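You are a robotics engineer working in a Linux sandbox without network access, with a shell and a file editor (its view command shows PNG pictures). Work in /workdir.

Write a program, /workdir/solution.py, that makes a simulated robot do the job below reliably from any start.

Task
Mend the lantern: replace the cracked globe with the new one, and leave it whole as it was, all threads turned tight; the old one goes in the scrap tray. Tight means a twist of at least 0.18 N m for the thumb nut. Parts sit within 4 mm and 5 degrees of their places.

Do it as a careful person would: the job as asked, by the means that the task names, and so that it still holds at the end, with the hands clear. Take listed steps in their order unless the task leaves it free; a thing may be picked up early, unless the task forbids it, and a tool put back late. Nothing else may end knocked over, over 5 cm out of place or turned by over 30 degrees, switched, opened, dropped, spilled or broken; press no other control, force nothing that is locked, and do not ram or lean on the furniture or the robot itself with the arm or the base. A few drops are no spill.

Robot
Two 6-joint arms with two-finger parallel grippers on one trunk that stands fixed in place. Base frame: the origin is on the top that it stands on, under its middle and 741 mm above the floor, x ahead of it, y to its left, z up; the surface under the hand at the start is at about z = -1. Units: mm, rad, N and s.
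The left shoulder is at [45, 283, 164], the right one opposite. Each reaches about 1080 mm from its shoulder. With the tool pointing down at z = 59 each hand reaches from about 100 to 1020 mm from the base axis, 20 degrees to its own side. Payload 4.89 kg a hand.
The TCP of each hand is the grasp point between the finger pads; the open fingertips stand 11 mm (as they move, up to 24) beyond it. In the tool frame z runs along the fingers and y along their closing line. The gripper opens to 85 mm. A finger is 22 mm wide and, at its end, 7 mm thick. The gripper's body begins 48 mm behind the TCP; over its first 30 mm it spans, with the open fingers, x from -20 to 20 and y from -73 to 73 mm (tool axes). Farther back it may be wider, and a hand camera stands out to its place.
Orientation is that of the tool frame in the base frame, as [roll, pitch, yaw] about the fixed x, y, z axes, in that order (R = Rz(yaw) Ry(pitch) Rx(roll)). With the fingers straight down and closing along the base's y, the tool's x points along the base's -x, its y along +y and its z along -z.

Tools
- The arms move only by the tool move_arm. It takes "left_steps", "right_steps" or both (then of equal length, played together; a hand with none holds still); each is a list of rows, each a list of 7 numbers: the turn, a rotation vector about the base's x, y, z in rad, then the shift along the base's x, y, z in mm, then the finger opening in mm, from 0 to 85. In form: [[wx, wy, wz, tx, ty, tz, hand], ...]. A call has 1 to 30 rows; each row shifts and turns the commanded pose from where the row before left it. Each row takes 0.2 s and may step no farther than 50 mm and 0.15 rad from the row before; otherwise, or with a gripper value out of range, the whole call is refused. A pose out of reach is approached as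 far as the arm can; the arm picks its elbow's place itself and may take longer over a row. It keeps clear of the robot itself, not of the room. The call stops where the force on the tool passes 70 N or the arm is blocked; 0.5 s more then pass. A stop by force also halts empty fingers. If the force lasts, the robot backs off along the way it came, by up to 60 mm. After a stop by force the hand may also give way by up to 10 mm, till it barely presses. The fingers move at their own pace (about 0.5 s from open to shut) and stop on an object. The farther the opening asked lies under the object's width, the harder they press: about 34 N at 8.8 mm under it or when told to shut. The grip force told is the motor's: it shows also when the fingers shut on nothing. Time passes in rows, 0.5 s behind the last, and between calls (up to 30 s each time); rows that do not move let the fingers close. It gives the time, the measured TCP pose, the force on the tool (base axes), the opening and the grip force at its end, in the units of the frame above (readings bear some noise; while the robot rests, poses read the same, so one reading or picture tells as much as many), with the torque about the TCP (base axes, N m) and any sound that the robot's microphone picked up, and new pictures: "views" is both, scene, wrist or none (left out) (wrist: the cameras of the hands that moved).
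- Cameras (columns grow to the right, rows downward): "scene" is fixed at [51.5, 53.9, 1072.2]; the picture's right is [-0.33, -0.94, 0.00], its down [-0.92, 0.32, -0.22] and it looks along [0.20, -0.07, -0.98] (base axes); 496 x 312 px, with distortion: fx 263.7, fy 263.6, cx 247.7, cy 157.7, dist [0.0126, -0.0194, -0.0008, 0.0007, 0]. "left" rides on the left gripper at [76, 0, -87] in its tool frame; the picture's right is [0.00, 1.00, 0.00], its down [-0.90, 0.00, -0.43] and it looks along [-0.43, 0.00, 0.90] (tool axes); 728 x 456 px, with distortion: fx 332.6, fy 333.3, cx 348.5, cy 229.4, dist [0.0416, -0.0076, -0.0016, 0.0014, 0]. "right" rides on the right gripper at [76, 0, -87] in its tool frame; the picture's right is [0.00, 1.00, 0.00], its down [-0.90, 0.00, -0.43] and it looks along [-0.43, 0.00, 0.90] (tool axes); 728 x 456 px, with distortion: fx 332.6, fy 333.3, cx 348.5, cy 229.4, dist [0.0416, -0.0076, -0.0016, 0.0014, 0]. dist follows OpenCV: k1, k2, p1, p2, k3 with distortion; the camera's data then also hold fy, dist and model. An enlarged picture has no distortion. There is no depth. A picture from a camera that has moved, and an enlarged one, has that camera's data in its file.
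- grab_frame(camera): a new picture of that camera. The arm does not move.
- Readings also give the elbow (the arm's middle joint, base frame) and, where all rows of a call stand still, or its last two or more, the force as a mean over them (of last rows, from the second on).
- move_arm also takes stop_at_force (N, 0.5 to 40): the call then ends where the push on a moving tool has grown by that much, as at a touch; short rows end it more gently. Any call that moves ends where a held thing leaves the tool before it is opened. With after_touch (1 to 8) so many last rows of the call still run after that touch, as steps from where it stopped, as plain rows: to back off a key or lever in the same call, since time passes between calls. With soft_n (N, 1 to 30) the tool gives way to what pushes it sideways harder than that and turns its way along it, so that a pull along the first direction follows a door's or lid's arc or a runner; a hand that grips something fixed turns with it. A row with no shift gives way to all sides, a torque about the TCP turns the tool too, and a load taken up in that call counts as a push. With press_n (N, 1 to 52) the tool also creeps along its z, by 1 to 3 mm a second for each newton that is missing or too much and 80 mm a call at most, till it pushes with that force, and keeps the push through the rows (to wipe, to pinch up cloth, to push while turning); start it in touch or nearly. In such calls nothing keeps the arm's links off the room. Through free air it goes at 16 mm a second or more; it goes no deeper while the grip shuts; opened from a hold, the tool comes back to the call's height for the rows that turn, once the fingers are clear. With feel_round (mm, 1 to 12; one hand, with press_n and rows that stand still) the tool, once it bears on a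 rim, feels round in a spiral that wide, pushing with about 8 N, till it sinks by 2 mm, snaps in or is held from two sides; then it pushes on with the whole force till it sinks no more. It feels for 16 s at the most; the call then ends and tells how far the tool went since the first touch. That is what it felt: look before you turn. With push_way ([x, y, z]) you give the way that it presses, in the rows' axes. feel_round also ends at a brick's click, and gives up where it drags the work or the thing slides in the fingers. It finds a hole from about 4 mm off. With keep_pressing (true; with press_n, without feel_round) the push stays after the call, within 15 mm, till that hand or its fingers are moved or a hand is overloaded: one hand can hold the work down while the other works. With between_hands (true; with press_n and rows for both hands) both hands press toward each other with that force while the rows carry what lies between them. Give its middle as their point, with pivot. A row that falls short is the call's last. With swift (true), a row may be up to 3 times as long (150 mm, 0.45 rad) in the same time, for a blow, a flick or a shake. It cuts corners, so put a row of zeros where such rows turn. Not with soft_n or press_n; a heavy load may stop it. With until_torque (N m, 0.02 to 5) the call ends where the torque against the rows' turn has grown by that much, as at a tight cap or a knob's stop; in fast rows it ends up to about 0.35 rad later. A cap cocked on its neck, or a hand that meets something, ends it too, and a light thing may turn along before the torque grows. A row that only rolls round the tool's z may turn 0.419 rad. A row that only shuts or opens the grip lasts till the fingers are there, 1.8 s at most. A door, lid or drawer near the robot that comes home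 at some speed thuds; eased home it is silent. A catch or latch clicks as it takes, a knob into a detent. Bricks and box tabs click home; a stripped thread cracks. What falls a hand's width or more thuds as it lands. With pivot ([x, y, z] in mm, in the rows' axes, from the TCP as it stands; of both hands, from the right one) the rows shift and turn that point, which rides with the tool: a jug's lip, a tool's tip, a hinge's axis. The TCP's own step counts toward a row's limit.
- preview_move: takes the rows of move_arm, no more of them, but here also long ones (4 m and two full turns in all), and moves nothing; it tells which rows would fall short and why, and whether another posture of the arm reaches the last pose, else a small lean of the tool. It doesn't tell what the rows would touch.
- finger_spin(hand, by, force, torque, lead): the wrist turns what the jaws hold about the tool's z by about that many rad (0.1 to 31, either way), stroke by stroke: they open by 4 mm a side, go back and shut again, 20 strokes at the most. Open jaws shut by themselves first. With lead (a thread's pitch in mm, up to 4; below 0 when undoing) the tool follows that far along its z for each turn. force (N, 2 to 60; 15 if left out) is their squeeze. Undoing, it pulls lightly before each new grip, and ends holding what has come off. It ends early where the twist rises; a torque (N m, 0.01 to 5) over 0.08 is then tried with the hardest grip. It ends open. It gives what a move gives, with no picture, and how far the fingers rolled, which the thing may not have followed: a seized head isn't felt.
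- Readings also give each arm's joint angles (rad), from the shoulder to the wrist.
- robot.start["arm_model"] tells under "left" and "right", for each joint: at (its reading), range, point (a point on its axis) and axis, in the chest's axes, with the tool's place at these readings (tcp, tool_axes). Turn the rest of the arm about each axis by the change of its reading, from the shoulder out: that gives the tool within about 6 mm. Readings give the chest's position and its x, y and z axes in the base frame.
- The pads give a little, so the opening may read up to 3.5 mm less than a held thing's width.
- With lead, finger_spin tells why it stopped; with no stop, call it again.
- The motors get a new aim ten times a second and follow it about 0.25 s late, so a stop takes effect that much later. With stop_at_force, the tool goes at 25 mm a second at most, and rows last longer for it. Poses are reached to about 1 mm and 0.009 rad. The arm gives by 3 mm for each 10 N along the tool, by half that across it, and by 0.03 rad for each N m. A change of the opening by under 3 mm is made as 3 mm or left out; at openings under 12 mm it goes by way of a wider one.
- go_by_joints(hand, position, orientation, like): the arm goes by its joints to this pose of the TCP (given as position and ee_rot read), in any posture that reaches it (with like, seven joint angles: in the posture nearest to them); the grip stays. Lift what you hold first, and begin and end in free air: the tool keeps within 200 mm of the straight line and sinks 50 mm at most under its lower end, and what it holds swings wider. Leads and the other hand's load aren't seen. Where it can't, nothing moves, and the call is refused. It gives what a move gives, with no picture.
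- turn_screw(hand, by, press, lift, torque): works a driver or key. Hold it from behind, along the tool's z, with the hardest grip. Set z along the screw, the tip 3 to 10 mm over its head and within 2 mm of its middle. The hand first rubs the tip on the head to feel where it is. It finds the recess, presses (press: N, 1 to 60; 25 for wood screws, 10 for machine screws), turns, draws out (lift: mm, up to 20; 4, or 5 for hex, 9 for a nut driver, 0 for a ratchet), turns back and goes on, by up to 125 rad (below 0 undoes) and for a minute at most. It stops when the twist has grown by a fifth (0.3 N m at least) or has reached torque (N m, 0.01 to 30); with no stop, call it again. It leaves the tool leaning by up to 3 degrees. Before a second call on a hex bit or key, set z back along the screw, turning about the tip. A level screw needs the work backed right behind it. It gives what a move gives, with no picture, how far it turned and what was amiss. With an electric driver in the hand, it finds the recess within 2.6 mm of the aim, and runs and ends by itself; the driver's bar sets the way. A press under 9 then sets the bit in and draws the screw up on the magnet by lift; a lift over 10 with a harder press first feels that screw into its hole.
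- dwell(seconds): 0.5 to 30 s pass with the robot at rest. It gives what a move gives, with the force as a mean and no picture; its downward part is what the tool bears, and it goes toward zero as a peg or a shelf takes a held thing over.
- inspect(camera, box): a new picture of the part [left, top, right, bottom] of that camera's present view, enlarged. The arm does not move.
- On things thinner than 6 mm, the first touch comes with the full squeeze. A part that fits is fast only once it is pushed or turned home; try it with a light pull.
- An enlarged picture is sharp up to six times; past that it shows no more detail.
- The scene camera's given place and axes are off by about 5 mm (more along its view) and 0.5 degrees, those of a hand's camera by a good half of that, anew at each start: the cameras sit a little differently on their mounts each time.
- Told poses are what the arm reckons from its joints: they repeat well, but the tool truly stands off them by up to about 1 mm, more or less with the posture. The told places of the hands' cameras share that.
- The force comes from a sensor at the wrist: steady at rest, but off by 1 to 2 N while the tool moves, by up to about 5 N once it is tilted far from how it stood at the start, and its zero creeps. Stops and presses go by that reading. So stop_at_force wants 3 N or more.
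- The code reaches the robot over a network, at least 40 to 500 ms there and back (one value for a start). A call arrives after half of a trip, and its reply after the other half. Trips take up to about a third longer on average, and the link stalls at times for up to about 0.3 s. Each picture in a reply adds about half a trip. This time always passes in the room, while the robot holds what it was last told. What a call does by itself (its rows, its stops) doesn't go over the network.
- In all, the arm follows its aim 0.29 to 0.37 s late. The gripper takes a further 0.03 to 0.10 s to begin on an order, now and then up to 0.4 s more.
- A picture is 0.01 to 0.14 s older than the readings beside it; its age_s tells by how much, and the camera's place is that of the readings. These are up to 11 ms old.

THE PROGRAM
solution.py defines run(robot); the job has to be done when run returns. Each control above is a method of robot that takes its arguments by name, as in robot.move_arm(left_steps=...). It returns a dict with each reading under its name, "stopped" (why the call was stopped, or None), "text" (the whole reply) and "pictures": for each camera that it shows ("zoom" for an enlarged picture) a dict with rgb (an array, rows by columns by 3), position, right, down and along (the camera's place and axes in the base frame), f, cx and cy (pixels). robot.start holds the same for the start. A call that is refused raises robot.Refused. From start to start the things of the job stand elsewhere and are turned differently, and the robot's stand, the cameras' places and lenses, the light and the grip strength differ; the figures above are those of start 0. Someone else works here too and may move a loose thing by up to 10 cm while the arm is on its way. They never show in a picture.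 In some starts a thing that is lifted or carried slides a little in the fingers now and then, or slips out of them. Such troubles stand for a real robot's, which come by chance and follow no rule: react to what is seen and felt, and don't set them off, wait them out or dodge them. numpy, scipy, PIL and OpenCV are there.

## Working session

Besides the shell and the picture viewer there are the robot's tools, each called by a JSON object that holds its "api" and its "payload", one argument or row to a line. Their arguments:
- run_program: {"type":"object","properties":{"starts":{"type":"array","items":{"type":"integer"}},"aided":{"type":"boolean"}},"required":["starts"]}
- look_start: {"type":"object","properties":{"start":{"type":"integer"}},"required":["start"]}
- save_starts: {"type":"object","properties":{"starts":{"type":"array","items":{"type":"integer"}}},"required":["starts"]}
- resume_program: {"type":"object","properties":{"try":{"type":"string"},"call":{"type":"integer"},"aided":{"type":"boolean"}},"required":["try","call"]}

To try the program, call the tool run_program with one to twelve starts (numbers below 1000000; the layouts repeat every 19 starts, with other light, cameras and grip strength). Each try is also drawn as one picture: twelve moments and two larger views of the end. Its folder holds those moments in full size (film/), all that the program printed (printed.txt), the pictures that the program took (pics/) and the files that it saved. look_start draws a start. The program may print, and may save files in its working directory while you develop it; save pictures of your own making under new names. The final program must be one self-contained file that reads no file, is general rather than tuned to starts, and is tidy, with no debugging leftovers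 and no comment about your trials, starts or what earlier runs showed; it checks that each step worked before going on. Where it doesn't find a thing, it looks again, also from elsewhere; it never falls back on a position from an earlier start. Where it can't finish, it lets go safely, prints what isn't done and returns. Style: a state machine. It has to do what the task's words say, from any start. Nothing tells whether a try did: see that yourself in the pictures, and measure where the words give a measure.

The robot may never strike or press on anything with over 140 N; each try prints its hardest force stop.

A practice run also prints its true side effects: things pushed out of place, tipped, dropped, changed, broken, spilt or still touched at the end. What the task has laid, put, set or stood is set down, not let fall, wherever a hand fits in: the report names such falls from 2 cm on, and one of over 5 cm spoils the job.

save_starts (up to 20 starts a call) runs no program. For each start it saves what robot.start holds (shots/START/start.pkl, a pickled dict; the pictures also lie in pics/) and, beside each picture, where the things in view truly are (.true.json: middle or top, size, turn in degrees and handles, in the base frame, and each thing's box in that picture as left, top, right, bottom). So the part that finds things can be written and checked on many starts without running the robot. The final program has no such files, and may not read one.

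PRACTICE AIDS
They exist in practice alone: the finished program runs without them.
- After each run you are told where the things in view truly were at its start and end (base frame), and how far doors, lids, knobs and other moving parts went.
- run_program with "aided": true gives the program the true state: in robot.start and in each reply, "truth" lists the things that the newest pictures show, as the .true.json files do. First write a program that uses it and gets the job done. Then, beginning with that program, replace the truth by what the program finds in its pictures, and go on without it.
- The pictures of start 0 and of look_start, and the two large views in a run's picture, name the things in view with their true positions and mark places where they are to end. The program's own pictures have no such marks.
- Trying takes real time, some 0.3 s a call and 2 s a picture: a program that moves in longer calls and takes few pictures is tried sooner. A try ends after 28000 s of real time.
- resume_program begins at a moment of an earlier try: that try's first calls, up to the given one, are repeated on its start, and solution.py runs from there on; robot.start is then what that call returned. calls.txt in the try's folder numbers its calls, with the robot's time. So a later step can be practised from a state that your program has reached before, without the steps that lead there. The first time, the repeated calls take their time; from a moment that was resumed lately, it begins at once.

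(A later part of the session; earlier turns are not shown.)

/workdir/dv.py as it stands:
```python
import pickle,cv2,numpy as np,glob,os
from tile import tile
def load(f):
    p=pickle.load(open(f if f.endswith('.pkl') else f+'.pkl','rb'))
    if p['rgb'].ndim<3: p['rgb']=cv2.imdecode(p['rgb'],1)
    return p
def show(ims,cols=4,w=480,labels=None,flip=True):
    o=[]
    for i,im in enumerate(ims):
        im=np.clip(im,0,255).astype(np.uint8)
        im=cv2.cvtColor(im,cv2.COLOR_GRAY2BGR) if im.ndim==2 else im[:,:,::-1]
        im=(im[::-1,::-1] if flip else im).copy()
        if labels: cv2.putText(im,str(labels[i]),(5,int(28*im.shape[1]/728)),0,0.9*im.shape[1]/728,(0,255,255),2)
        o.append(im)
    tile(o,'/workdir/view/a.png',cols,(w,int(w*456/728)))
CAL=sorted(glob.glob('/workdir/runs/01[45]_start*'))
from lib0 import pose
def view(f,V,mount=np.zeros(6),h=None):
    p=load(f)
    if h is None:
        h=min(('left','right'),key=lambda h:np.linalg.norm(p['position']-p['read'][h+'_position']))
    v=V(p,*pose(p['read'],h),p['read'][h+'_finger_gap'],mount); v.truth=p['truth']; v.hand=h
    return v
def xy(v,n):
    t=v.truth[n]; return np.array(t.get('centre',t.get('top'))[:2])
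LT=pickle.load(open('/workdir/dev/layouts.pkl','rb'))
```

```bash
cd /workdir && sed -n 860,1171p main.py
```

```text
        raise Setback(f"the {part.name} does not go onto its seat")

    def let_go(self):
        """Open the fingers, draw back and see that the part stands where it was put."""
        arm, bench, part = self.arm, self.bench, self.part
        arm.open(part.opening)
        if part not in bench.stack:
            bench.loose[part] = self.target
        arm.rise_to(bench.level + TRAVEL)
        view = arm.look(self.target + part.height / 2 * UP, part.radius + 40)
        if locate(view, part.shape, self.target, 10) is None:
            return State.SEARCH
        return State.DECIDE

    def screw(self):
        """Run the nut down, stroke by stroke, until it meets the hood."""
        arm, bench = self.arm, self.bench
        self.nut_threaded = True
        for _ in range(12):
            first = arm.yaw
            stroke = arm.heading(arm.point) - ROLL - first
            arm.shift(-2)
            met = arm.roll(stroke, sweep=0.2, rise=PITCH * stroke / (2 * np.pi), until_torque=0.12)
            bench.nut_rise = max(bench.nut_rise + PITCH * (arm.yaw - first) / (2 * np.pi), 0)
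            self.regrip_nut(ROLL)
            if met and arm.load_place[2] < bench.level + NUT.seat + 1.5:
                return State.TIGHTEN
        raise Failure("the thumb nut does not run down its thread")

    def tighten(self):
        """Turn the nut on in small steps until it withstands well over the twist asked for."""
        arm = self.arm
        zero, twists = arm.read("torque")[2], [0.0]
        arm.shift(-2)
        while len(twists) < 30 and min(twists[-2:]) < 1.55 * TIGHT:
            arm.roll(-0.04)
            twists.append(arm.read("torque")[2] - zero)
        held = np.median(twists[-3:])
        if held < 1.1 * TIGHT:
            self.regrip_nut(ROLL)
            return State.SCREW
        print(f"The thumb nut withstands {held:.2f} N m.")
        arm.open(NUT.opening)
        self.nut_tight, self.bench.nut_rise = True, 0.0
        arm.rise_to(self.bench.level + TRAVEL)
        return State.DECIDE

    def search(self):
        """Take stock anew: the lantern, the tray, the part in question and the other loose parts."""
        bench, part = self.bench, self.part
        last = bench.place(part)
        self.find_lantern()
        if self.sits_on_lantern(part):
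            bench.put_on_lantern(part)
        elif part is NUT and self.nut_threaded:
            return State.DECIDE
        else:
            bench.take_off_lantern(part, bench.over(last))
        self.find_tray()
        for loose in sorted(bench.loose, key=lambda other: other is part):
            self.find_part(loose)
        return State.DECIDE

    def recover(self):
        """Draw back from a setback. A part that is still held is set aside, to be taken up afresh."""
        arm, bench = self.arm, self.bench
        if arm and arm.load and arm.load not in bench.stack:
            arm.rise_to(self.carrying_height())
            if self.goal is Goal.TABLE and self.target is not None:
                bench.note_blocked(self.target)
            self.goal = Goal.TABLE
            return State.CARRY
        if arm:
            if arm.load:
                arm.open(arm.load.opening)
            elif arm.opening == 0 and self.part in bench.loose:
                bench.loose[self.part] = bench.over(arm.point)
            arm.rise_to(bench.level + TRAVEL)
            arm.open(85)
        return State.SEARCH if self.part else State.SURVEY

    def inspect(self):
        """See that the lantern is whole and the old globe in the tray, and take the hands away."""
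        bench = self.bench
        self.find_lantern()
        view = self.arm.look(bench.seat(HOOD), 70)
        if locate(view, lantern_shape(bench.stack), bench.over(bench.lantern), 4) is None:
            raise Failure("the lantern does not look whole")
        self.find_tray()
        self.find_part(OLD_GLOBE)
        if not self.scrapped():
            return State.DECIDE
        self.rest()
        print("Done: the lantern has its new globe and the cracked one is in the scrap tray.")
        return State.DONE

    # ---- finding

    def lookouts(self, near):
        """Put a camera over that place, turned this way and that, then all over the table; yields what it faces."""
        bench = self.bench
        afar = sorted(((x, y) for x in (110, 330, 550) for y in range(-520, 521, 260)), key=lambda xy: apart(xy, near))
        for centre, roll in [(near, 0), (near, -2.1), (near, 2.1)] + [(xy, None) for xy in afar]:
            centre = bench.over(centre)
            if not self.arm or not self.arm.load and centre[1] * np.sign(self.arm.base[1]) < -300:
                self.engage(min(self.arms, key=lambda arm: apart(arm.base, centre)))
            arm = self.arm
            for share in (0, 0.25, 0.5, 0.75, 1):
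                point = bench.over(centre + share * (WORK_MIDDLE - centre), LOOKOUT)
                heading = arm.heading(point)
                toward = np.arctan2(*(centre - WORK_MIDDLE)[1::-1])
                pose = point, heading + (np.clip(wrap(toward - heading), -2.4, 2.4) if roll is None else roll), 0
                if apart(point, WORK_MIDDLE) < 320 and point[0] < 480 and arm.reaches(pose):
                    arm.go(*pose)
                    yield centre
                    break

    def sight_lantern(self, guess=None):
        """Take the lantern's exact place from where the hand is, by the rod's tip if that shows."""
        bench = self.bench
        guess = bench.over(bench.lantern if guess is None else guess)
        view = self.arm.look_past_load(guess + (170 if HOOD in bench.stack else 110) * UP, 75)
        place = locate(view, lantern_shape(bench.stack[:2]), guess, 25)
        if place is None:
            return False
        tip = None if NUT in bench.stack else locate(view, ROD_TIP, bench.over(place), 3.5, step=0.3)
        bench.lantern = place if tip is None else tip
        return True

    def find_lantern(self):
        bench = self.bench
        for centre in self.lookouts(bench.lantern):
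            view = self.arm.look_past_load(centre + 100 * UP, 200)
            guess, score = best_match([view], lantern_shape(bench.stack[:2]), centre, 240, 2.0)
            if score > 0.2 and self.sight_lantern(guess):
                return
        raise Failure("the lantern was not found")

    def find_tray(self):
        for centre in self.lookouts(self.bench.tray[0]):
            tray = find_panel([self.arm.look(centre, 240)], TRAY, centre, 160)
            if tray:
                self.bench.tray = tray
                return
        raise Failure("the scrap tray was not found")

    def find_part(self, part):
        """Find a part that stands on the table or in the tray."""
        bench = self.bench
        for centre in self.lookouts(bench.loose[part]):
            view = self.arm.look(centre, 190)
            bench.hide_known(view, part)
            guess, score = best_match([view], part.shape, centre, 260, 1.3)
            if score > 0.15:
                guess = bench.over(guess, TRAY_FLOOR * bench.in_tray(guess, 0))
                place = locate(self.arm.look(guess + part.height / 2 * UP, part.radius + 40), part.shape, guess, 8)
                if place is not None:
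                    bench.loose[part] = place
                    return
        raise Failure(f"the {part.name} was not found")

    def sits_on_lantern(self, part):
        seat = self.bench.seat(part)
        return locate(self.arm.look(seat + part.height * UP, part.radius + 30), part.shape, seat, 3) is not None

    # ---- planning

    def plan_grasp(self):
        """Choose hand, yaw and tilt. A part that no hand takes straight to its goal goes by way of the table."""
        bench, part = self.bench, self.part
        place = bench.place(part)
        roll = None
        if part is NUT and part in bench.stack:
            roll = ROLL if self.goal is Goal.LANTERN else -ROLL
        for tilt in (0,) if part in bench.stack else (0, -0.3, 0.3, -0.6, 0.6):
            relay = None
            for arm in sorted(self.arms, key=lambda arm: (arm is not self.arm, apart(arm.base, place))):
                self.engage(arm)
                yaw = self.choose_yaw(place, tilt, roll)
                if yaw is None:
                    continue
                if self.goal is Goal.TABLE or (not tilt and self.choose_yaw(self.goal_place(), 0) is not None):
                    self.yaw, self.tilt = yaw, tilt
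                    return True
                relay = relay or (arm, yaw)
            if relay:
                self.engage(relay[0])
                self.yaw, self.tilt, self.goal = relay[1], tilt, Goal.TABLE
                return True
        return False

    def plan_delivery(self):
        """Choose the place and the yaw at which the held part is put down."""
        arm, part = self.arm, self.part
        if self.goal is not Goal.TABLE:
            self.target = self.goal_place()
            as_it_was = arm.yaw - sum(each.turned[part] for each in self.arms)
            rolls = {NUT: ROLL, HOOD: wrap(as_it_was - arm.heading(self.target))}
            self.yaw = self.choose_yaw(self.target, 0, rolls.get(part))
            if self.yaw is not None:
                return
            self.goal = Goal.TABLE
        for self.target in self.bench.free_spots(part, [arm] if OLD_GLOBE in self.bench.stack else self.arms):
            self.yaw = self.choose_yaw(self.target, self.tilt)
            if self.yaw is not None:
                return
        raise Failure(f"there is no room to set the {part.name} down")

    def choose_yaw(self, place, tilt, roll=None):
        """A yaw at which the hand gets at the part in that place with room to spare, near that roll, or None."""
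        arm, bench, part = self.arm, self.bench, self.part
        heading = arm.heading(place)
        wish = np.clip(arm.yaw - heading, -2.4, 2.4) if roll is None else np.clip(roll, -ROLL, ROLL)
        options = []
        for yaw in heading + np.r_[wish, np.linspace(-2.6, 2.6, 21)]:
            balls = arm.balls(grip_point(part, place, yaw, tilt), yaw, tilt, part.opening)
            if apart(place, bench.lantern) < 10:
                balls = balls[apart(balls, place) > 60]
            room = bench.clearance(balls, part)
            if room > 2:
                options.append((3 * abs(yaw - heading - wish) - min(room, 25), yaw))
        for _, yaw in sorted(options):
            point = grip_point(part, place, yaw, tilt)
            if arm.reaches((bench.over(point, TRAVEL), yaw, tilt), (point - 8 * UP, yaw, tilt)):
                return yaw
        return None

    def goal_place(self):
        return self.bench.seat(self.part) if self.goal is Goal.LANTERN else self.bench.over(self.bench.tray[0], TRAY_FLOOR)

    def tcp_for(self, place):
        """Where the TCP has to be for the held part to stand at that place."""
        return place - pointing(self.yaw, self.tilt).apply(self.arm.hold)

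    def carrying_height(self):
        return self.bench.level + LANTERN_TOP + 28 + (self.arm.point - self.arm.load_place)[2]

    def scrapped(self):
        return OLD_GLOBE in self.bench.loose and self.bench.in_tray(self.bench.loose[OLD_GLOBE], 20)

    # ---- shared steps

    def rest(self):
        """Send the working arm to its place aloft."""
        if self.arm and np.linalg.norm(self.arm.point - self.arm.rest_point) > 10:
            self.arm.rise_to(self.bench.level + TRAVEL)
            self.arm.opening = 85
            self.arm.go(self.arm.rest_point, 0, -0.1)
        self.arm = None

    def engage(self, arm):
        if arm is not self.arm:
            self.rest()
            self.arm = arm

    def feel_level(self):
        """Touch the top of the nut with shut fingers to learn the table's height."""
        arm, bench = self.arm, self.bench
        arm.opening = 0
        arm.go(bench.over(bench.lantern, LANTERN_TOP + 55))
        if not arm.feel_down(bench.level + LANTERN_TOP + tip_reach(0) - 15):
            raise Setback("the fingers did not meet the top of the lantern")
        level = arm.point[2] - tip_reach(0) - LANTERN_TOP + 0.3
        if abs(level - bench.level) > 14:
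            raise Setback("the fingers met something over the lantern")
        bench.level = level
        bench.loose[NEW_GLOBE] = bench.over(bench.loose[NEW_GLOBE])
        arm.shift(16)
        arm.open(85)

    def grip(self, guess):
        """Centre the lowered fingers on the part as the camera sees it, and shut them."""
        arm, part = self.arm, self.part
        on_thread = part is NUT and part in self.bench.stack
        place = arm.look_between_fingers(part, guess, *((range(-6, 7, 2), 5) if on_thread else ()))
        if place is None:
            raise Setback(f"the {part.name} is not between the fingers")
        point = grip_point(part, place, arm.yaw, self.tilt) + on_thread * UP
        if np.linalg.norm(point - arm.point) > 0.5:
            arm.go(point, arm.yaw, self.tilt)
        if not arm.take(part, place):
            raise Setback(f"the fingers did not get hold of the {part.name}")

    def regrip_nut(self, roll):
        """Let go of the nut, roll the wrist back and grip it anew."""
        arm = self.arm
        place = arm.load_place
        arm.open(NUT.opening)
        yaw = arm.heading(place) + roll
        arm.roll(yaw - arm.yaw)
        arm.go(grip_point(NUT, place, yaw, 0) + UP, yaw)
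        self.grip(place)

    def give_up(self, failure):
        """Set down what is held, take the hands away and tell what is left to do."""
        arm, stack = self.arm, self.bench.stack
        try:
            if arm and arm.load:
                if arm.load not in stack:
                    arm.feel_down(arm.point[2] - arm.load_place[2] + self.bench.level - 5)
                arm.open(arm.load.opening)
            self.rest()
        except (Setback, self.robot.Refused) as setback:
            print(f"The hand could not be taken away: {setback}.")
        left = [f"the {part.name} is not on the lantern" for part in (NEW_GLOBE, HOOD, NUT) if part not in stack]
        left += [] if self.scrapped() else ["the cracked globe is not in the scrap tray"]
        left += [] if self.nut_tight else ["the thumb nut has not been tightened"]
        print(f"Not finished, as {failure}: {'; '.join(left) or 'the result is unchecked'}.")


def run(robot):
    Job(robot).run()
```

```bash
cd /workdir && cat dev/harness.py dev/undo.py build.sh ovl.py; ls runs | tail -14
```

```text
# ======================= DEV HARNESS (not part of the final program)
import pickle as _pk, sys as _sys, time as _time
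_T = {}; _LOG = []; _N = [0]; _JOB = [None]; _LAST = {}
_NAME = {"thumb nut": "thumb nut", "hood": "lantern hood", "cracked globe": "cracked globe", "new globe": "new globe"}
def _log(*a):
    with open("log.txt", "a") as f: print(*a, file=f)
np.set_printoptions(precision=1, suppress=True, linewidth=200)
class _Spy:
    def __init__(s, robot):
        s._r = robot; s.start = robot.start; s.Refused = robot.Refused; s.n = 0; s.clock = 0; s._note(robot.start)
    def _note(s, r):
        t = r.get("truth")
        if t:
            if isinstance(t, dict): t = t.get("things", t)
            for x in t: _T[x["name"]] = x
            j = _JOB[0]; held = j and j.arm and j.arm.load and _NAME[j.arm.load.name]
            for n, x in _T.items():
                c = np.array(x.get("centre", x.get("top")))
                if n != held and n in _LAST and np.abs(c - _LAST[n]).max() > 2.5: _log("   MOVED", n, _LAST[n], c, x.get("tilt"))
                _LAST[n] = c
    def __getattr__(s, name):
        def call(**k):
            _hook(s, name, k)
            r = getattr(s._r, name)(**k); s.n += 1; s._note(r); s.clock = r.get("clock", s.clock)
            if name == "move_arm":
                h = "left" if "left_steps" in k else "right"
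                _log("    #%d %.0fs" % (s.n, s.clock), h[0], len(k[h + "_steps"]), {a: b for a, b in k.items() if "steps" not in a} or "", r[h + "_position"], "j%.2f" % r[h + "_joint angles"][-1],
                     "F", r[h + "_ft_force"], "T", r[h + "_torque"][2], "g", r[h + "_finger_gap"], r[h + "_grip_force"], (r["stopped"] or "")[28:70], r.get("heard", ""))
            elif name == "preview_move" and "short" in r["text"]: _log("    preview:", r["text"][:130])
            return r
        return call
def _hook(spy, name, k): pass
_vinit = View.__init__
def _vi(self, picture, tcp, tool, gap, mount):
    _vinit(self, picture, tcp, tool, gap, mount); _N[0] += 1; self.id = _N[0]
    p = dict(picture); p["rgb"] = cv2.imencode(".jpg", p["rgb"], [cv2.IMWRITE_JPEG_QUALITY, 98, cv2.IMWRITE_JPEG_SAMPLING_FACTOR, cv2.IMWRITE_JPEG_SAMPLING_FACTOR_444])[1]
    j = _JOB[0]
    self.rec = dict(args=(p, tcp, tool, gap, mount), truth=dict(_T), state=j.now, part=j.part and j.part.name, level=j.bench.level, stack=[q.name for q in j.bench.stack], calls=[],
                    load=j.arm and j.arm.load and (j.arm.load.name, j.arm.load_place))
    _pk.dump(self.rec, open("v%03d.pkl" % self.id, "wb"))
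View.__init__ = _vi
def _true(shape, guess):
    j = _JOB[0]
    p = j.part if j.part and shape == j.part.shape else None
    x = _T.get(_NAME[p.name] if p else "hire lantern")
    if not x: return None, "?"
    return np.array(x["centre"]) - (p.height if p else 203) / 2 * UP, (p.name if p else "rod" if shape == ROD_TIP else "lantern")
_locate, _bm, _fit = locate, best_match, fit
_S = {}
def best_match(*a, **k):
    r = _bm(*a, **k); _S["score"] = max(_S.get("score", 0), r[1]); return r
def fit(*a, **k):
    r = _fit(*a, **k); _S["fit"] = r; return r
def locate(view, shape, guess, reach, *a, **k):
    _S.clear(); r = _locate(view, shape, guess, reach, *a, **k); t, name = _true(shape, guess)
    view.rec["calls"].append((name, guess, reach, a, k, t)); _pk.dump(view.rec, open("v%03d.pkl" % view.id, "wb"))
    _log("  LOC v%03d %s %s score %.2f support %.2f" % (view.id, _JOB[0].now, name, _S["score"], _S["fit"][1]), "NONE" if r is None else "", _S["fit"][0], "err", None if t is None else _S["fit"][0] - t)
    if CHEAT and t is not None and apart(t, guess) < reach and abs(t[2] - guess[2]) < 15 and (r is None or np.abs(r - t).max() > 2.5):
        print("CHEAT v%03d" % view.id, _JOB[0].now, name, "none" if r is None else r - t); return t
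    return r
_sm = solve_mount
def solve_mount(*a):
    r = _sm(*a); _log("  MOUNT", r[0] * [1, 1, 1, 1e3, 1e3, 1e3], r[1], "misfit %.2f" % r[2]); return r
def _wrap_state(name):
    f = getattr(Job, name)
    def g(self):
        self.now = name; _log("STATE", name, self.part and self.part.name, self.goal and self.goal.name, self.arm and self.arm.side, "#%d %.0fs" % (self.robot.n, self.robot.clock))
        try: return f(self)
        except Exception as e: _log("  EXC", repr(e)); raise
    setattr(Job, name, g)
for _s in State:
    if hasattr(Job, _s.name.lower()): _wrap_state(_s.name.lower())
def _after(job): pass
_fa = Arm.follow_aim
def _fa2(self, rows, reset):
    p = self.aim[0] + sum(r[3:] for r in rows)
    if not reset: open("aim.txt", "a").write("%d %.2f %.2f %.2f\n" % (bool(self.load), *(self.point - p)))
    _fa(self, rows, reset)
Arm.follow_aim = _fa2
def run(robot):
    spy = _Spy(robot); job = _JOB[0] = Job(spy); job.now = "init"; job.run(); _after(job)
    if _T: _log("END", [(n, x.get("centre"), x.get("tilt"), x["yaw"]) for n, x in _T.items()])
def _after(job):
    if not job.nut_tight: return
    job.part, job.goal = NUT, Goal.TABLE; job.approach(); job.grasp(); arm = job.arm; z = arm.read("torque")[2]; arm.shift(-2); o = []
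    for i in range(7): arm.roll(0.02); o.append(round(float(z - arm.read("torque")[2]), 2))
    print("undo", o, arm.read("grip_force")); arm.open(44); job.rest()
#!/bin/bash
# build.sh [cheat 0/1] [extra file]
cd /workdir; { cat main.py; echo "CHEAT = ${1:-0}"; cat dev/harness.py; [ -n "$2" ] && cat "$2"; } > solution.py; python3 -c "import solution"
import sys,pickle,cv2,numpy as np,glob
import main as M
from dv import show
PARTS={p.name:p for p in(M.NUT,M.HOOD,M.OLD_GLOBE,M.NEW_GLOBE)}
def getv(f):
    r=pickle.load(open(f,'rb')); p=dict(r['args'][0]); p['rgb']=cv2.imdecode(p['rgb'],1)
    v=M.View(p,*r['args'][1:]); v.rec=r; v.tcp=r['args'][1]; return v
def path(a):
    run,n=a.split(':'); return glob.glob('/workdir/runs/*%s'%run)[-1]+'/v%03d.pkl'%int(n)
def draw(v,rings,place,col=(255,0,255),im=None):
    im=v.rgb.copy() if im is None else im
    for radii,h in rings:
        for r in radii:
            for a in np.arange(0,6.28,0.13 if r>5 else 0.5):
                u=v.project(place+r*M.ahead(a)+h*M.UP); cv2.circle(im,tuple(np.round(u).astype(int)),1,col,-1)
    return im
def shape_of(v,name):
    return PARTS[name].shape if name in PARTS else M.ROD_TIP if name=='rod' else M.lantern_shape([PARTS[n] for n in v.rec['stack'] if n!='thumb nut'])
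if __name__=='__main__':
    ims=[]
    for a in sys.argv[3:]:
        v=getv(path(a)); im=v.rgb.copy()
        for name,guess,reach,ar,k,t in v.rec['calls']:
            sh=shape_of(v,name); p=M.locate(v,sh,guess,reach,*ar,**k); print(a,name,p,t)
            if p is not None: draw(v,sh.rings,p,im=im)
        ims.append(im)
    show(ims,int(sys.argv[1]),int(sys.argv[2]),sys.argv[3:])
016_start46
016_start49
017_start0
017_start10
017_start14
017_start15
017_start17
017_start18
017_start2
017_start4
017_start5
017_start6
017_start7
017_start9
```

```bash
cd /workdir && for s in 2 5 9 14 15 18 7; do echo "=== $s"; grep -n -E "EXC|MOVED" runs/017_start$s/log.txt | head -14 | cut -c1-200; done
```

```text
=== 2
91:  EXC Slipped('the part slipped out of the fingers')
=== 5
187:  EXC Slipped('the part slipped out of the fingers')
=== 9
162:  EXC Slipped('the part slipped out of the fingers')
164:   MOVED new globe [393.  67.  29.] [403.  78.  28.] 1
166:  EXC Setback('the right arm was stopped on its way up')
168:   MOVED new globe [403.  78.  28.] [409.  85.  28.] 0
193:   MOVED new globe [409.  85.  28.] [409.  85.  44.] 0
195:   MOVED new globe [409.  85.  44.] [409.  84. 261.] 0
198:   MOVED new globe [409.  84. 261.] [376. 277. 261.] 0
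200:   MOVED new globe [376. 277. 261.] [340. 225. 261.] 0
203:   MOVED new globe [340. 225. 261.] [341. 226. 122.] 0
205:   MOVED new globe [341. 226. 122.] [340. 225. 107.] 0
208:  EXC Setback('something is in the way under the cracked globe')
210:   MOVED new globe [340. 225. 107.] [340. 226. 261.] 0
213:   MOVED new globe [340. 226. 261.] [383.   9. 261.] 0
215:   MOVED new globe [383.   9. 261.] [350. -41. 261.] 0
=== 14
119:  EXC Slipped('the part slipped out of the fingers')
=== 15
97:  EXC Slipped('the part slipped out of the fingers')
120:  EXC Setback('the fingers did not get hold of the thumb nut')
142:  EXC Setback('the fingers did not get hold of the thumb nut')
164:  EXC Setback('the fingers did not get hold of the thumb nut')
186:  EXC Setback('the fingers did not get hold of the thumb nut')
208:  EXC Setback('the fingers did not get hold of the thumb nut')
230:  EXC Setback('the fingers did not get hold of the thumb nut')
252:  EXC Setback('the fingers did not get hold of the thumb nut')
274:  EXC Setback('the fingers did not get hold of the thumb nut')
296:  EXC Setback('the fingers did not get hold of the thumb nut')
=== 18
92:  EXC Slipped('the part slipped out of the fingers')
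94:   MOVED thumb nut [ 286. -301.    3.] [ 283. -299.    1.] 0
116:  EXC Setback('the fingers did not get hold of the thumb nut')
138:  EXC Setback('the fingers did not get hold of the thumb nut')
160:  EXC Setback('the fingers did not get hold of the thumb nut')
182:  EXC Setback('the fingers did not get hold of the thumb nut')
204:  EXC Setback('the fingers did not get hold of the thumb nut')
226:  EXC Setback('the fingers did not get hold of the thumb nut')
248:  EXC Setback('the fingers did not get hold of the thumb nut')
299:  EXC Slipped('the part slipped out of the fingers')
=== 7
203:  EXC Failure('there is no room to set the hood down')
```

```bash
cd /workdir && sed -n 84,122p runs/017_start15/log.txt | cut -c1-190; echo; sed -n 86,118p runs/017_start18/log.txt | cut -c1-190; sed -n 262,330p runs/017_start18/log.txt | cut -c1-190
```

```text
    #112 198s r 2  [332.6, 146.7, 214.2] j2.80 F [-0.2, 0.8, 0.9] T -0.01 g 44.4 0.2  
    #113 200s r 1  [332.7, 146.9, 214.6] j2.80 F [-0.3, 1.0, 1.9] T 0.0 g 28.0 43.4  
    #114 203s r 14  [332.6, 147.0, 215.8] j-2.80 F [-0.7, -0.4, 0.0] T -0.01 g 28.0 44.0  
    #115 206s r 8 {'stop_at_force': 3} [332.8, 147.1, 219.9] j-2.80 F [-0.4, -0.5, 0.4] T 0.0 g 28.0 43.4  
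STATE lift thumb nut TABLE right #115 206s
    #116 208s r 3  [332.5, 146.8, 236.3] j-2.80 F [0.0, 0.3, -0.5] T -0.03 g 28.0 44.0  
    #117 209s r 1  [332.6, 146.8, 252.7] j-2.80 F [-0.1, 0.4, 0.2] T -0.03 g 28.0 43.7  
STATE carry thumb nut TABLE right #117 209s
    #120 212s r 7  [248.4, 300.8, 253.5] j-2.34 F [-0.3, 0.0, 0.2] T 0.0 g 28.0 42.7  
    #121 213s r 3  [304.5, 319.7, 253.8] j-2.40 F [-0.3, -0.4, -0.1] T -0.02 g 28.0 43.9  
STATE set_down thumb nut TABLE right #121 213s
    #122 216s r 6  [305.0, 320.7, 111.0] j-2.40 F [0.2, 0.1, 0.3] T 0.0 g 28.0 43.8  
    #123 218s r 18 {'stop_at_force': 4} [304.6, 320.7, 69.4] j-2.40 F [0.5, 0.3, 1.3] T 0.0 g 0.0 35.6 ): the held thing left the tool; the comma 
  EXC Slipped('the part slipped out of the fingers')
STATE recover thumb nut TABLE right #123 218s
    #124 220s r 8  [304.5, 320.6, 292.3] j-2.40 F [-0.2, -0.5, 0.1] T -0.02 g 0.0 35.9  
    #125 222s r 1  [304.4, 320.6, 292.4] j-2.40 F [-0.3, -0.4, 0.6] T -0.02 g 85.2 0.0  
STATE search thumb nut TABLE right #125 222s
    #127 228s r 21  [332.8, 146.5, 412.1] j-0.01 F [0.3, -0.1, 0.9] T -0.02 g 85.2 0.0  
  LOC v029 search lantern score 0.73 support 1.00  [332.8 146.3  -7.1] err [ 0.8 -0.7 -0.6]
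  LOC v029 search rod score 0.56 support 0.89  [332.6 146.6  -7. ] err [ 0.6 -0.4 -0.5]
  LOC v030 search thumb nut score 0.29 support 0.75  [329.8 143.4 188. ] err [  25.8 -177.6  195. ]
    #132 232s r 6  [150.0, 93.3, 412.7] j0.01 F [0.0, 0.1, 0.9] T -0.01 g 85.2 0.1  
    #135 235s r 6  [102.1, -124.6, 412.7] j0.00 F [-0.4, -0.2, 0.7] T -0.03 g 85.2 0.0  
  LOC v033 search lantern score 0.79 support 0.99  [ 110.3 -118.3   -7.1] err [-221.7 -265.3   -0.6]
STATE decide thumb nut TABLE right #137 235s
STATE approach thumb nut TABLE right #137 235s
    #139 242s r 23  [333.3, 146.4, 292.0] j2.80 F [-0.4, 0.2, 1.0] T -0.01 g 85.2 0.0  
  LOC v034 approach lantern score 0.69 support 1.00  [332.6 146.6  -6.9] err [ 0.6 -0.4 -0.4]
STATE grasp thumb nut TABLE right #140 242s
    #141 244s r 2  [333.4, 146.3, 254.1] j2.80 F [-0.3, -0.2, 1.3] T -0.01 g 44.4 0.1  
    #142 248s r 16 {'stop_at_force': 6} [332.6, 146.2, 214.6] j2.80 F [-0.3, 0.0, 0.9] T 0.0 g 44.4 0.0  
  LOC v035 grasp thumb nut score 0.26 support 0.76  [333.9 150.5 183. ] err [  29.9 -170.5  190. ]
    #144 250s r 2  [334.7, 150.8, 209.3] j2.81 F [-0.1, 0.2, 0.5] T 0.01 g 44.4 0.0  
    #145 252s r 1  [334.2, 150.9, 209.3] j2.81 F [-2.1, 1.4, 1.6] T 0.0 g 5.6 42.6  
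    #146 254s r 1  [334.2, 150.8, 209.3] j2.81 F [0.2, 0.4, 1.1] T 0.01 g 44.0 0.0  
  EXC Setback('the fingers did not get hold of the thumb nut')
STATE recover thumb nut TABLE right #146 254s
    #147 255s r 3  [334.0, 150.2, 293.9] j2.81 F [-0.4, 0.5, 0.5] T -0.03 g 44.0 0.1  

    #114 205s r 8 {'stop_at_force': 3} [247.2, -97.7, 220.2] j-2.79 F [0.3, 0.1, -0.4] T -0.01 g 28.0 35.7  
STATE lift thumb nut TABLE right #114 205s
    #115 207s r 3  [247.6, -97.8, 236.5] j-2.79 F [0.2, 0.1, -0.6] T 0.0 g 28.0 35.8  
    #116 208s r 1  [247.6, -97.7, 254.3] j-2.79 F [0.2, 0.2, -0.5] T -0.01 g 28.0 35.4  
STATE carry thumb nut TABLE right #116 208s
    #119 211s r 9  [262.7, -177.8, 254.4] j-2.40 F [0.2, 0.0, 0.1] T 0.0 g 0.0 25.7 ): the held thing left the tool; the comma 
  EXC Slipped('the part slipped out of the fingers')
STATE recover thumb nut TABLE right #119 211s
   MOVED thumb nut [ 286. -301.    3.] [ 283. -299.    1.] 0
    #120 212s r 2  [262.4, -177.7, 293.6] j-2.40 F [0.4, -0.3, 0.4] T -0.01 g 0.0 25.7  
    #121 214s r 1  [262.4, -177.7, 293.3] j-2.40 F [0.3, 0.1, 0.4] T -0.01 g 84.8 0.0  
STATE search thumb nut TABLE right #121 214s
    #123 219s r 18  [247.2, -97.9, 412.4] j0.00 F [0.4, -0.2, -0.1] T -0.01 g 84.8 0.1  
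  LOC v029 search lantern score 0.74 support 1.00  [248.  -96.8  -7.1] err [-0.   0.2 -0.6]
  LOC v029 search rod score 0.57 support 0.82  [248.3 -97.7  -7. ] err [ 0.3 -0.7 -0.5]
  LOC v030 search thumb nut score 0.28 support 0.65  [245.7 -99.3 188. ] err [-37.3 199.7 195. ]
    #128 223s r 6  [225.1, 111.6, 411.8] j0.00 F [0.0, -0.2, 0.7] T -0.01 g 84.8 0.1  
    #131 227s r 10  [282.7, -279.1, 412.2] j0.00 F [0.4, -0.1, 0.2] T 0.0 g 84.8 0.1  
  LOC v033 search lantern score 0.77 support 1.00  [ 282.  -363.9   -7. ] err [  34.  -266.9   -0.5]
STATE decide thumb nut TABLE right #133 227s
STATE approach thumb nut TABLE right #133 227s
    #135 233s r 18  [247.1, -97.0, 293.1] j2.81 F [0.8, -0.3, 0.8] T -0.01 g 84.8 0.1  
  LOC v034 approach lantern score 0.70 support 1.00  [248.2 -96.5  -7. ] err [ 0.2  0.5 -0.5]
STATE grasp thumb nut TABLE right #136 233s
    #137 236s r 2  [247.6, -96.1, 253.9] j2.81 F [0.3, 0.0, 0.9] T 0.0 g 43.6 0.0  
    #138 240s r 16 {'stop_at_force': 6} [247.9, -96.0, 214.7] j2.81 F [0.3, -0.2, 1.0] T 0.01 g 43.6 0.1  
  LOC v035 grasp thumb nut score 0.41 support 0.76  [256.  -86.2 189.8] err [-27.  212.8 196.8]
    #140 242s r 2  [255.1, -85.6, 217.6] j2.82 F [0.3, -0.2, 0.3] T 0.0 g 43.6 0.0  
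    #141 244s r 1  [255.2, -85.6, 217.7] j2.81 F [0.4, 0.0, 0.5] T -0.01 g 0.0 28.2  
    #142 245s r 1  [255.2, -85.6, 217.6] j2.81 F [0.1, -0.4, 0.7] T -0.01 g 44.0 0.1  
  EXC Setback('the fingers did not get hold of the thumb nut')
STATE recover thumb nut TABLE right #142 245s
    #143 246s r 3  [255.2, -85.5, 293.1] j2.81 F [0.0, -0.2, 0.3] T -0.01 g 44.0 0.0  
STATE approach hood TABLE right #298 475s
    #300 478s r 4  [249.8, -97.1, 293.2] j0.00 F [0.3, 0.1, 1.0] T 0.01 g 85.2 0.1  
  LOC v092 approach lantern score 0.77 support 1.00  [249.4 -97.   -7.1] err [ 0.4  1.  -0.6]
  LOC v092 approach rod score 0.55 support 0.78  [248.8 -97.7  -7. ] err [-0.2  0.3 -0.5]
STATE grasp hood TABLE right #301 478s
    #302 480s r 3  [249.1, -98.1, 228.3] j-0.00 F [0.1, 0.0, 0.9] T 0.02 g 62.0 0.1  
    #303 485s r 16 {'stop_at_force': 6} [249.2, -97.5, 188.0] j-0.00 F [0.3, 0.2, 1.0] T 0.01 g 62.0 0.0  
  LOC v093 grasp hood score 0.68 support 0.93  [249.7 -96.9 148. ] err [0.7 0.1 0. ]
    #305 487s r 2  [250.0, -96.5, 188.0] j0.00 F [0.0, 0.0, 1.0] T 0.02 g 62.0 0.0  
    #306 489s r 1  [250.0, -96.6, 188.2] j0.00 F [0.0, -0.1, 1.5] T 0.01 g 42.0 35.7  
STATE lift hood TABLE right #306 489s
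    #307 490s r 3  [250.2, -96.6, 204.2] j0.00 F [0.2, -0.3, -0.1] T -0.02 g 42.0 35.5  
    #308 492s r 3  [249.9, -97.0, 266.3] j0.00 F [0.0, -0.1, -0.4] T 0.0 g 42.0 35.6  
STATE carry hood TABLE right #308 492s
    #311 496s r 13  [487.9, -363.2, 316.8] j-0.86 F [-0.4, 0.0, 0.1] T 0.01 g 42.0 35.7  
    #312 498s r 4  [440.7, -400.4, 266.2] j-0.98 F [0.2, 0.4, 0.5] T 0.02 g 42.0 35.4  
STATE set_down hood TABLE right #312 498s
    #313 500s r 6  [441.1, -400.1, 123.3] j-0.98 F [0.2, -0.6, 0.2] T 0.01 g 42.0 36.0  
    #314 507s r 18 {'stop_at_force': 4} [441.4, -400.2, 33.1] j-0.98 F [0.6, 0.0, 1.3] T 0.01 g 42.0 35.3 d): the force on the tool changed by as mu 
STATE let_go hood TABLE right #314 507s
    #315 508s r 1  [441.3, -400.2, 33.1] j-0.98 F [0.2, -0.5, 1.0] T 0.0 g 62.8 0.1  
    #316 511s r 9  [440.4, -400.1, 293.1] j-0.98 F [0.1, -0.1, 0.7] T 0.0 g 62.8 0.0  
  LOC v094 let_go hood score 0.84 support 1.00  [ 440.7 -401.3   -7.1] err [-0.3 -0.3 -0.1]
STATE decide hood TABLE right #317 511s
STATE approach cracked globe TRAY right #317 511s
    #320 515s r 9  [248.4, -98.4, 293.3] j-0.00 F [0.1, -0.5, 1.0] T 0.01 g 85.2 0.1  
  LOC v095 approach lantern score 0.47 support 0.71  [248.8 -97.7  -7. ] err [-0.2  0.3 -0.5]
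  LOC v095 approach rod score 0.44 support 0.72  [248.3 -97.6  -7. ] err [-0.7  0.4 -0.5]
STATE grasp cracked globe TRAY right #321 515s
    #322 518s r 4  [248.4, -97.2, 191.9] j0.00 F [-0.1, -0.5, 1.6] T 0.01 g 85.2 0.1  
    #323 522s r 16 {'stop_at_force': 6} [248.4, -97.1, 150.8] j0.00 F [0.2, -0.1, 1.2] T 0.01 g 85.2 0.0  
  LOC v096 grasp cracked globe score 0.50 support 0.95  [249.  -96.6  73. ] err [-0.   0.4 -0.5]
    #325 524s r 2  [249.4, -96.9, 151.6] j0.01 F [0.0, -0.4, 1.1] T 0.01 g 85.2 0.0  
    #326 526s r 1  [249.4, -96.9, 152.0] j0.01 F [-0.1, -0.1, 1.2] T -0.01 g 56.8 35.6  
STATE lift cracked globe TRAY right #326 526s
    #327 528s r 3  [249.1, -97.3, 167.5] j0.01 F [0.1, -0.3, -0.3] T -0.01 g 56.8 35.8  
    #328 529s r 5  [249.0, -97.3, 262.0] j0.01 F [0.0, -0.5, 0.8] T 0.0 g 0.0 21.8 ): the held thing left the tool; the comma 
  EXC Slipped('the part slipped out of the fingers')
STATE recover cracked globe TRAY right #328 529s
    #329 531s r 2  [249.0, -97.2, 293.0] j0.01 F [0.2, -0.5, 0.4] T 0.0 g 0.0 22.2  
    #330 532s r 1  [249.0, -97.2, 292.8] j0.01 F [0.4, -0.5, 0.3] T 0.0 g 85.2 0.0  
STATE search cracked globe TRAY right #330 532s
    #332 534s r 4  [248.8, -97.6, 412.9] j0.01 F [0.1, -0.1, 0.6] T -0.02 g 85.2 0.1  
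  LOC v098 search lantern score 0.58 support 0.76  [249.  -97.7  -7. ] err [-0.   0.3 -0.5]
  LOC v098 search rod score 0.61 support 0.88  [248.7 -97.6  -7. ] err [-0.3  0.4 -0.5]
  LOC v099 search cracked globe score 0.43 support 0.75  [245.9 -99.7  73. ] err [-2.1 -2.7 -0.5]
    #337 539s r 6  [227.4, 118.5, 412.5] j0.00 F [0.3, -0.7, 0.7] T 0.01 g 85.2 0.0  
    #340 542s r 10  [285.5, -273.7, 412.9] j-0.01 F [0.1, -0.2, 1.1] T -0.01 g 85.2 0.0  
  LOC v102 search cracked globe score 0.78 support 1.00  [ 282.3 -364.6   -7. ] err [  34.3 -267.6  -80.5]
    #344 546s r 2  [283.2, -300.0, 412.7] j-0.00 F [0.4, -0.3, 0.7] T -0.01 g 85.2 0.0  
  LOC v104 search lantern score 0.94 support 1.00  [ 282.9 -299.8   -7. ] err [  33.9 -201.8   -0.5]
    #348 549s r 4  [405.6, -300.3, 412.6] j-0.00 F [0.3, -0.3, 1.0] T 0.01 g 84.8 0.1  
  LOC v106 search lantern score 0.75 support 1.00  [ 440.1 -400.9   -7.1] err [ 191.1 -302.9   -0.6]
STATE decide cracked globe TRAY right #350 549s
STATE approach cracked globe TRAY right #350 549s
    #353 553s r 8  [248.7, -97.8, 293.4] j0.72 F [0.3, -0.9, 1.1] T 0.01 g 85.2 0.0  
  LOC v107 approach lantern score 0.44 support 0.69  [248.8 -97.5  -7. ] err [-0.2  0.5 -0.5]
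  LOC v107 approach rod score 0.44 support 0.81  [248.6 -97.5  -7. ] err [-0.4  0.5 -0.5]
STATE grasp cracked globe TRAY right #354 553s
    #355 555s r 4  [249.1, -98.7, 191.6] j0.71 F [0.3, -0.4, 1.8] T 0.01 g 84.8 0.0  
    #356 560s r 16 {'stop_at_force': 6} [248.8, -98.0, 151.1] j0.71 F [-0.2, -0.3, 1.4] T 0.01 g 84.8 0.0  
  LOC v108 grasp cracked globe score 0.49 support 0.94  [248.5 -96.9  73. ] err [ 0.5  0.1 -0.5]
    #358 562s r 2  [248.4, -96.5, 151.2] j0.72 F [-0.2, -0.4, 1.0] T 0.01 g 85.2 0.0  
    #359 564s r 1  [248.4, -96.5, 151.5] j0.72 F [0.1, 0.1, 1.0] T 0.0 g 56.8 35.9  
STATE lift cracked globe TRAY right #359 564s
    #360 565s r 3  [248.3, -96.5, 167.4] j0.72 F [0.3, -0.5, -0.5] T -0.02 g 56.8 35.5  
    #361 567s r 5  [248.2, -96.8, 304.7] j0.72 F [0.1, -0.6, -0.3] T 0.0 g 56.8 35.4  
STATE carry cracked globe TRAY right #361 567s
    #364 571s r 9  [287.7, 115.0, 304.6] j0.97 F [0.2, -0.9, 0.1] T 0.0 g 56.8 35.4  
```

```bash
cd /workdir && sed -n 84,93p runs/017_start2/log.txt | cut -c1-190; echo; sed -n 178,190p runs/017_start5/log.txt | cut -c1-190; echo; sed -n 150,190p runs/017_start9/log.txt | cut -c1-190; echo; sed -n 112,121p runs/017_start14/log.txt | cut -c1-190
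```

```text
    #112 176s r 2  [194.7, 63.0, 221.4] j2.80 F [0.2, 0.3, 0.0] T -0.01 g 44.3 0.1  
    #113 178s r 1  [195.0, 63.0, 221.6] j2.80 F [-0.2, 0.3, 0.1] T -0.01 g 28.1 37.6  
    #114 181s r 14  [194.7, 63.3, 222.3] j-2.80 F [-0.1, 0.0, 0.2] T -0.01 g 28.1 37.9  
    #115 184s r 8 {'stop_at_force': 3} [195.1, 63.3, 226.8] j-2.80 F [-0.2, -0.1, -0.8] T -0.03 g 28.1 37.8  
STATE lift thumb nut TABLE right #115 184s
    #116 185s r 3  [195.0, 63.0, 242.9] j-2.80 F [-0.2, 0.0, -0.8] T -0.04 g 28.1 38.1  
    #117 186s r 1  [194.7, 63.0, 261.5] j-2.80 F [-0.5, 0.1, 0.0] T -0.03 g 0.0 30.7 ): the held thing left the tool; the comma 
  EXC Slipped('the part slipped out of the fingers')
STATE recover thumb nut TABLE right #117 186s
    #118 188s r 2  [194.6, 62.7, 300.6] j-2.80 F [-0.3, 0.0, -0.5] T -0.03 g 0.0 30.4  

  LOC v041 approach hood score 0.94 support 1.00  [395.7 216.2  -6.7] err [-0.3  1.2  0.3]
STATE grasp hood LANTERN right #192 343s
    #193 345s r 6  [395.4, 215.5, 108.5] j-1.49 F [0.2, 0.1, 0.9] T 0.02 g 62.4 0.0  
    #194 351s r 17 {'stop_at_force': 6} [395.8, 215.8, 33.2] j-1.49 F [0.0, 0.0, 0.3] T 0.0 g 62.4 0.0  
  LOC v042 grasp hood score 0.60 support 0.93  [395.7 215.6  -6.4] err [-0.3  0.6  0.6]
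    #196 354s r 1  [395.8, 215.8, 33.4] j-1.49 F [0.0, -0.2, 0.1] T 0.0 g 41.7 36.5  
STATE lift hood LANTERN right #196 354s
    #197 355s r 3  [395.9, 215.7, 49.2] j-1.49 F [0.0, 0.2, -1.5] T 0.0 g 41.7 36.5  
    #198 357s r 8  [395.6, 215.8, 189.4] j-1.49 F [-0.2, -0.3, -0.4] T -0.01 g 0.0 27.8 ): the held thing left the tool; the comma thud
  EXC Slipped('the part slipped out of the fingers')
STATE recover hood LANTERN right #198 357s
    #199 359s r 4  [395.4, 215.8, 293.2] j-1.49 F [0.2, 0.1, -0.2] T 0.0 g 0.0 27.3  
    #200 361s r 1  [395.4, 215.8, 293.1] j-1.49 F [0.1, -0.2, -0.2] T 0.01 g 84.8 0.1  

STATE decide cracked globe TRAY right #167 264s
STATE approach new globe LANTERN right #167 264s
    #170 266s r 5  [386.4, 61.5, 289.9] j-1.68 F [-0.8, 0.0, 0.3] T 0.0 g 85.2 0.0  
  LOC v037 approach new globe score 0.76 support 0.98  [391.2  65.5  -9.7] err [ 0.2 -0.5 -0.2]
STATE grasp new globe LANTERN right #171 266s
    #172 268s r 6  [391.0, 65.3, 108.6] j-1.68 F [-0.7, -0.9, 0.1] T -0.01 g 85.2 0.1  
    #173 272s r 16 {'stop_at_force': 6} [391.3, 65.3, 68.8] j-1.68 F [-0.8, -0.7, 0.3] T 0.01 g 85.2 0.0  
  LOC v038 grasp new globe score 0.72 support 0.98  [390.6  66.   -9.8] err [-0.4  0.  -0.3]
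    #175 274s r 2  [390.7, 66.1, 69.1] j-1.68 F [0.1, -0.9, 0.0] T 0.0 g 85.2 0.0  
    #176 276s r 1  [390.8, 66.0, 69.5] j-1.68 F [-0.2, -1.1, 0.1] T -0.01 g 56.8 38.6  
STATE lift new globe LANTERN right #176 276s
    #177 277s r 3  [390.8, 66.6, 86.6] j-1.68 F [-3.2, -0.6, 8.9] T -0.04 g 48.8 7.4  
  EXC Slipped('the part slipped out of the fingers')
STATE recover new globe LANTERN right #177 277s
   MOVED new globe [393.  67.  29.] [403.  78.  28.] 1
    #178 278s r 7  [391.3, 66.2, 89.2] j-1.68 F [-0.3, -0.6, 5.0] T -0.01 g 21.2 0.7 ): the held thing left the tool; the comma 
  EXC Setback('the right arm was stopped on its way up')
STATE recover new globe LANTERN right #178 278s
   MOVED new globe [403.  78.  28.] [409.  85.  28.] 0
    #179 280s r 7  [390.5, 65.7, 288.6] j-1.68 F [-0.2, -0.5, -0.7] T -0.03 g 0.0 31.1  
    #180 282s r 1  [390.6, 65.8, 288.5] j-1.68 F [-0.2, -0.4, -0.7] T -0.03 g 85.2 0.2  
STATE search new globe LANTERN right #180 282s
    #182 285s r 13  [182.9, -14.6, 410.1] j0.00 F [0.1, -0.9, 0.0] T -0.01 g 85.2 0.0  
  LOC v040 search lantern score 0.95 support 1.00  [183.9 -14.5  -9.8] err [-0.1 -0.5 -0.3]
  LOC v040 search rod score 0.68 support 0.93  [183.6 -14.5  -9.7] err [-0.4 -0.5 -0.2]
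  LOC v041 search new globe score 0.38 support 0.67  [183.1 -17.   70.3] err [-225.9 -102.    79.8]
    #187 288s r 8  [338.8, 232.2, 409.6] j0.01 F [-0.8, -1.2, 0.3] T -0.01 g 85.2 0.0  
    #190 291s r 10  [305.0, -144.6, 409.9] j0.00 F [-0.2, -0.7, 0.6] T 0.0 g 85.2 0.1  
  LOC v044 search lantern score 0.79 support 1.00  [ 305.5 -145.8   -9.7] err [ 121.5 -131.8   -0.2]
    #194 294s r 5  [335.0, -280.2, 409.8] j-0.00 F [-0.5, -0.5, 0.4] T -0.01 g 85.2 0.0  
  LOC v046 search lantern score 0.91 support 1.00  [ 334.7 -280.4   -9.8] err [ 150.7 -266.4   -0.3]
    #198 298s r 13  [339.9, 232.6, 409.8] j0.00 F [-0.4, -1.2, -0.2] T -0.02 g 85.2 0.2  
  LOC v048 search new globe score 0.83 support 0.99  [408.7  84.5  -9.7] err [-0.3 -0.5 -0.2]
STATE decide new globe LANTERN right #200 298s
STATE approach cracked globe TRAY right #200 298s
    #203 301s r 6  [408.4, 84.5, 289.5] j-0.23 F [-0.3, 0.1, 1.0] T 0.0 g 85.2 0.2  
  LOC v049 approach cracked globe score 0.83 support 1.00  [408.9  84.7  -9.7] err [  69.9 -147.3   -4.2]
STATE grasp cracked globe TRAY right #204 301s
    #205 303s r 6  [408.9, 85.1, 108.3] j-0.23 F [-0.1, -0.4, 0.5] T 0.01 g 85.2 0.2  
    #206 307s r 16 {'stop_at_force': 6} [409.1, 85.5, 68.6] j-0.23 F [-0.9, -0.9, 0.9] T 0.01 g 85.2 0.1  
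  LOC v050 grasp cracked globe score 0.74 support 0.99  [408.9  85.2 -10.1] err [  69.9 -146.8   -4.6]

    #134 255s r 3  [243.9, -16.6, 268.4] j-1.37 F [0.3, -0.1, -1.0] T -0.01 g 41.2 41.5  
STATE carry hood TABLE right #134 255s
    preview: right hand would fall short: row 4 (row 4: joint 3 at its end (1 is at the shoulder); short by 6.0 mm and 0.0 rad; no clear postur
    #137 260s r 14  [500.4, 260.4, 319.0] j-1.38 F [-0.4, -0.2, -0.8] T 0.0 g 41.2 42.0  
    #138 262s r 3  [500.4, 260.5, 269.1] j-1.38 F [0.5, 0.4, -0.1] T 0.01 g 41.2 42.4  
STATE set_down hood TABLE right #138 262s
    #139 264s r 6  [500.1, 260.6, 126.6] j-1.38 F [0.4, 0.0, 0.2] T 0.0 g 0.0 25.2 ): the held thing left the tool; the comma thud
  EXC Slipped('the part slipped out of the fingers')
STATE recover hood TABLE right #139 264s
    #140 266s r 6  [500.0, 260.4, 294.8] j-1.38 F [0.0, 0.3, 0.1] T 0.0 g 0.0 25.8  
```

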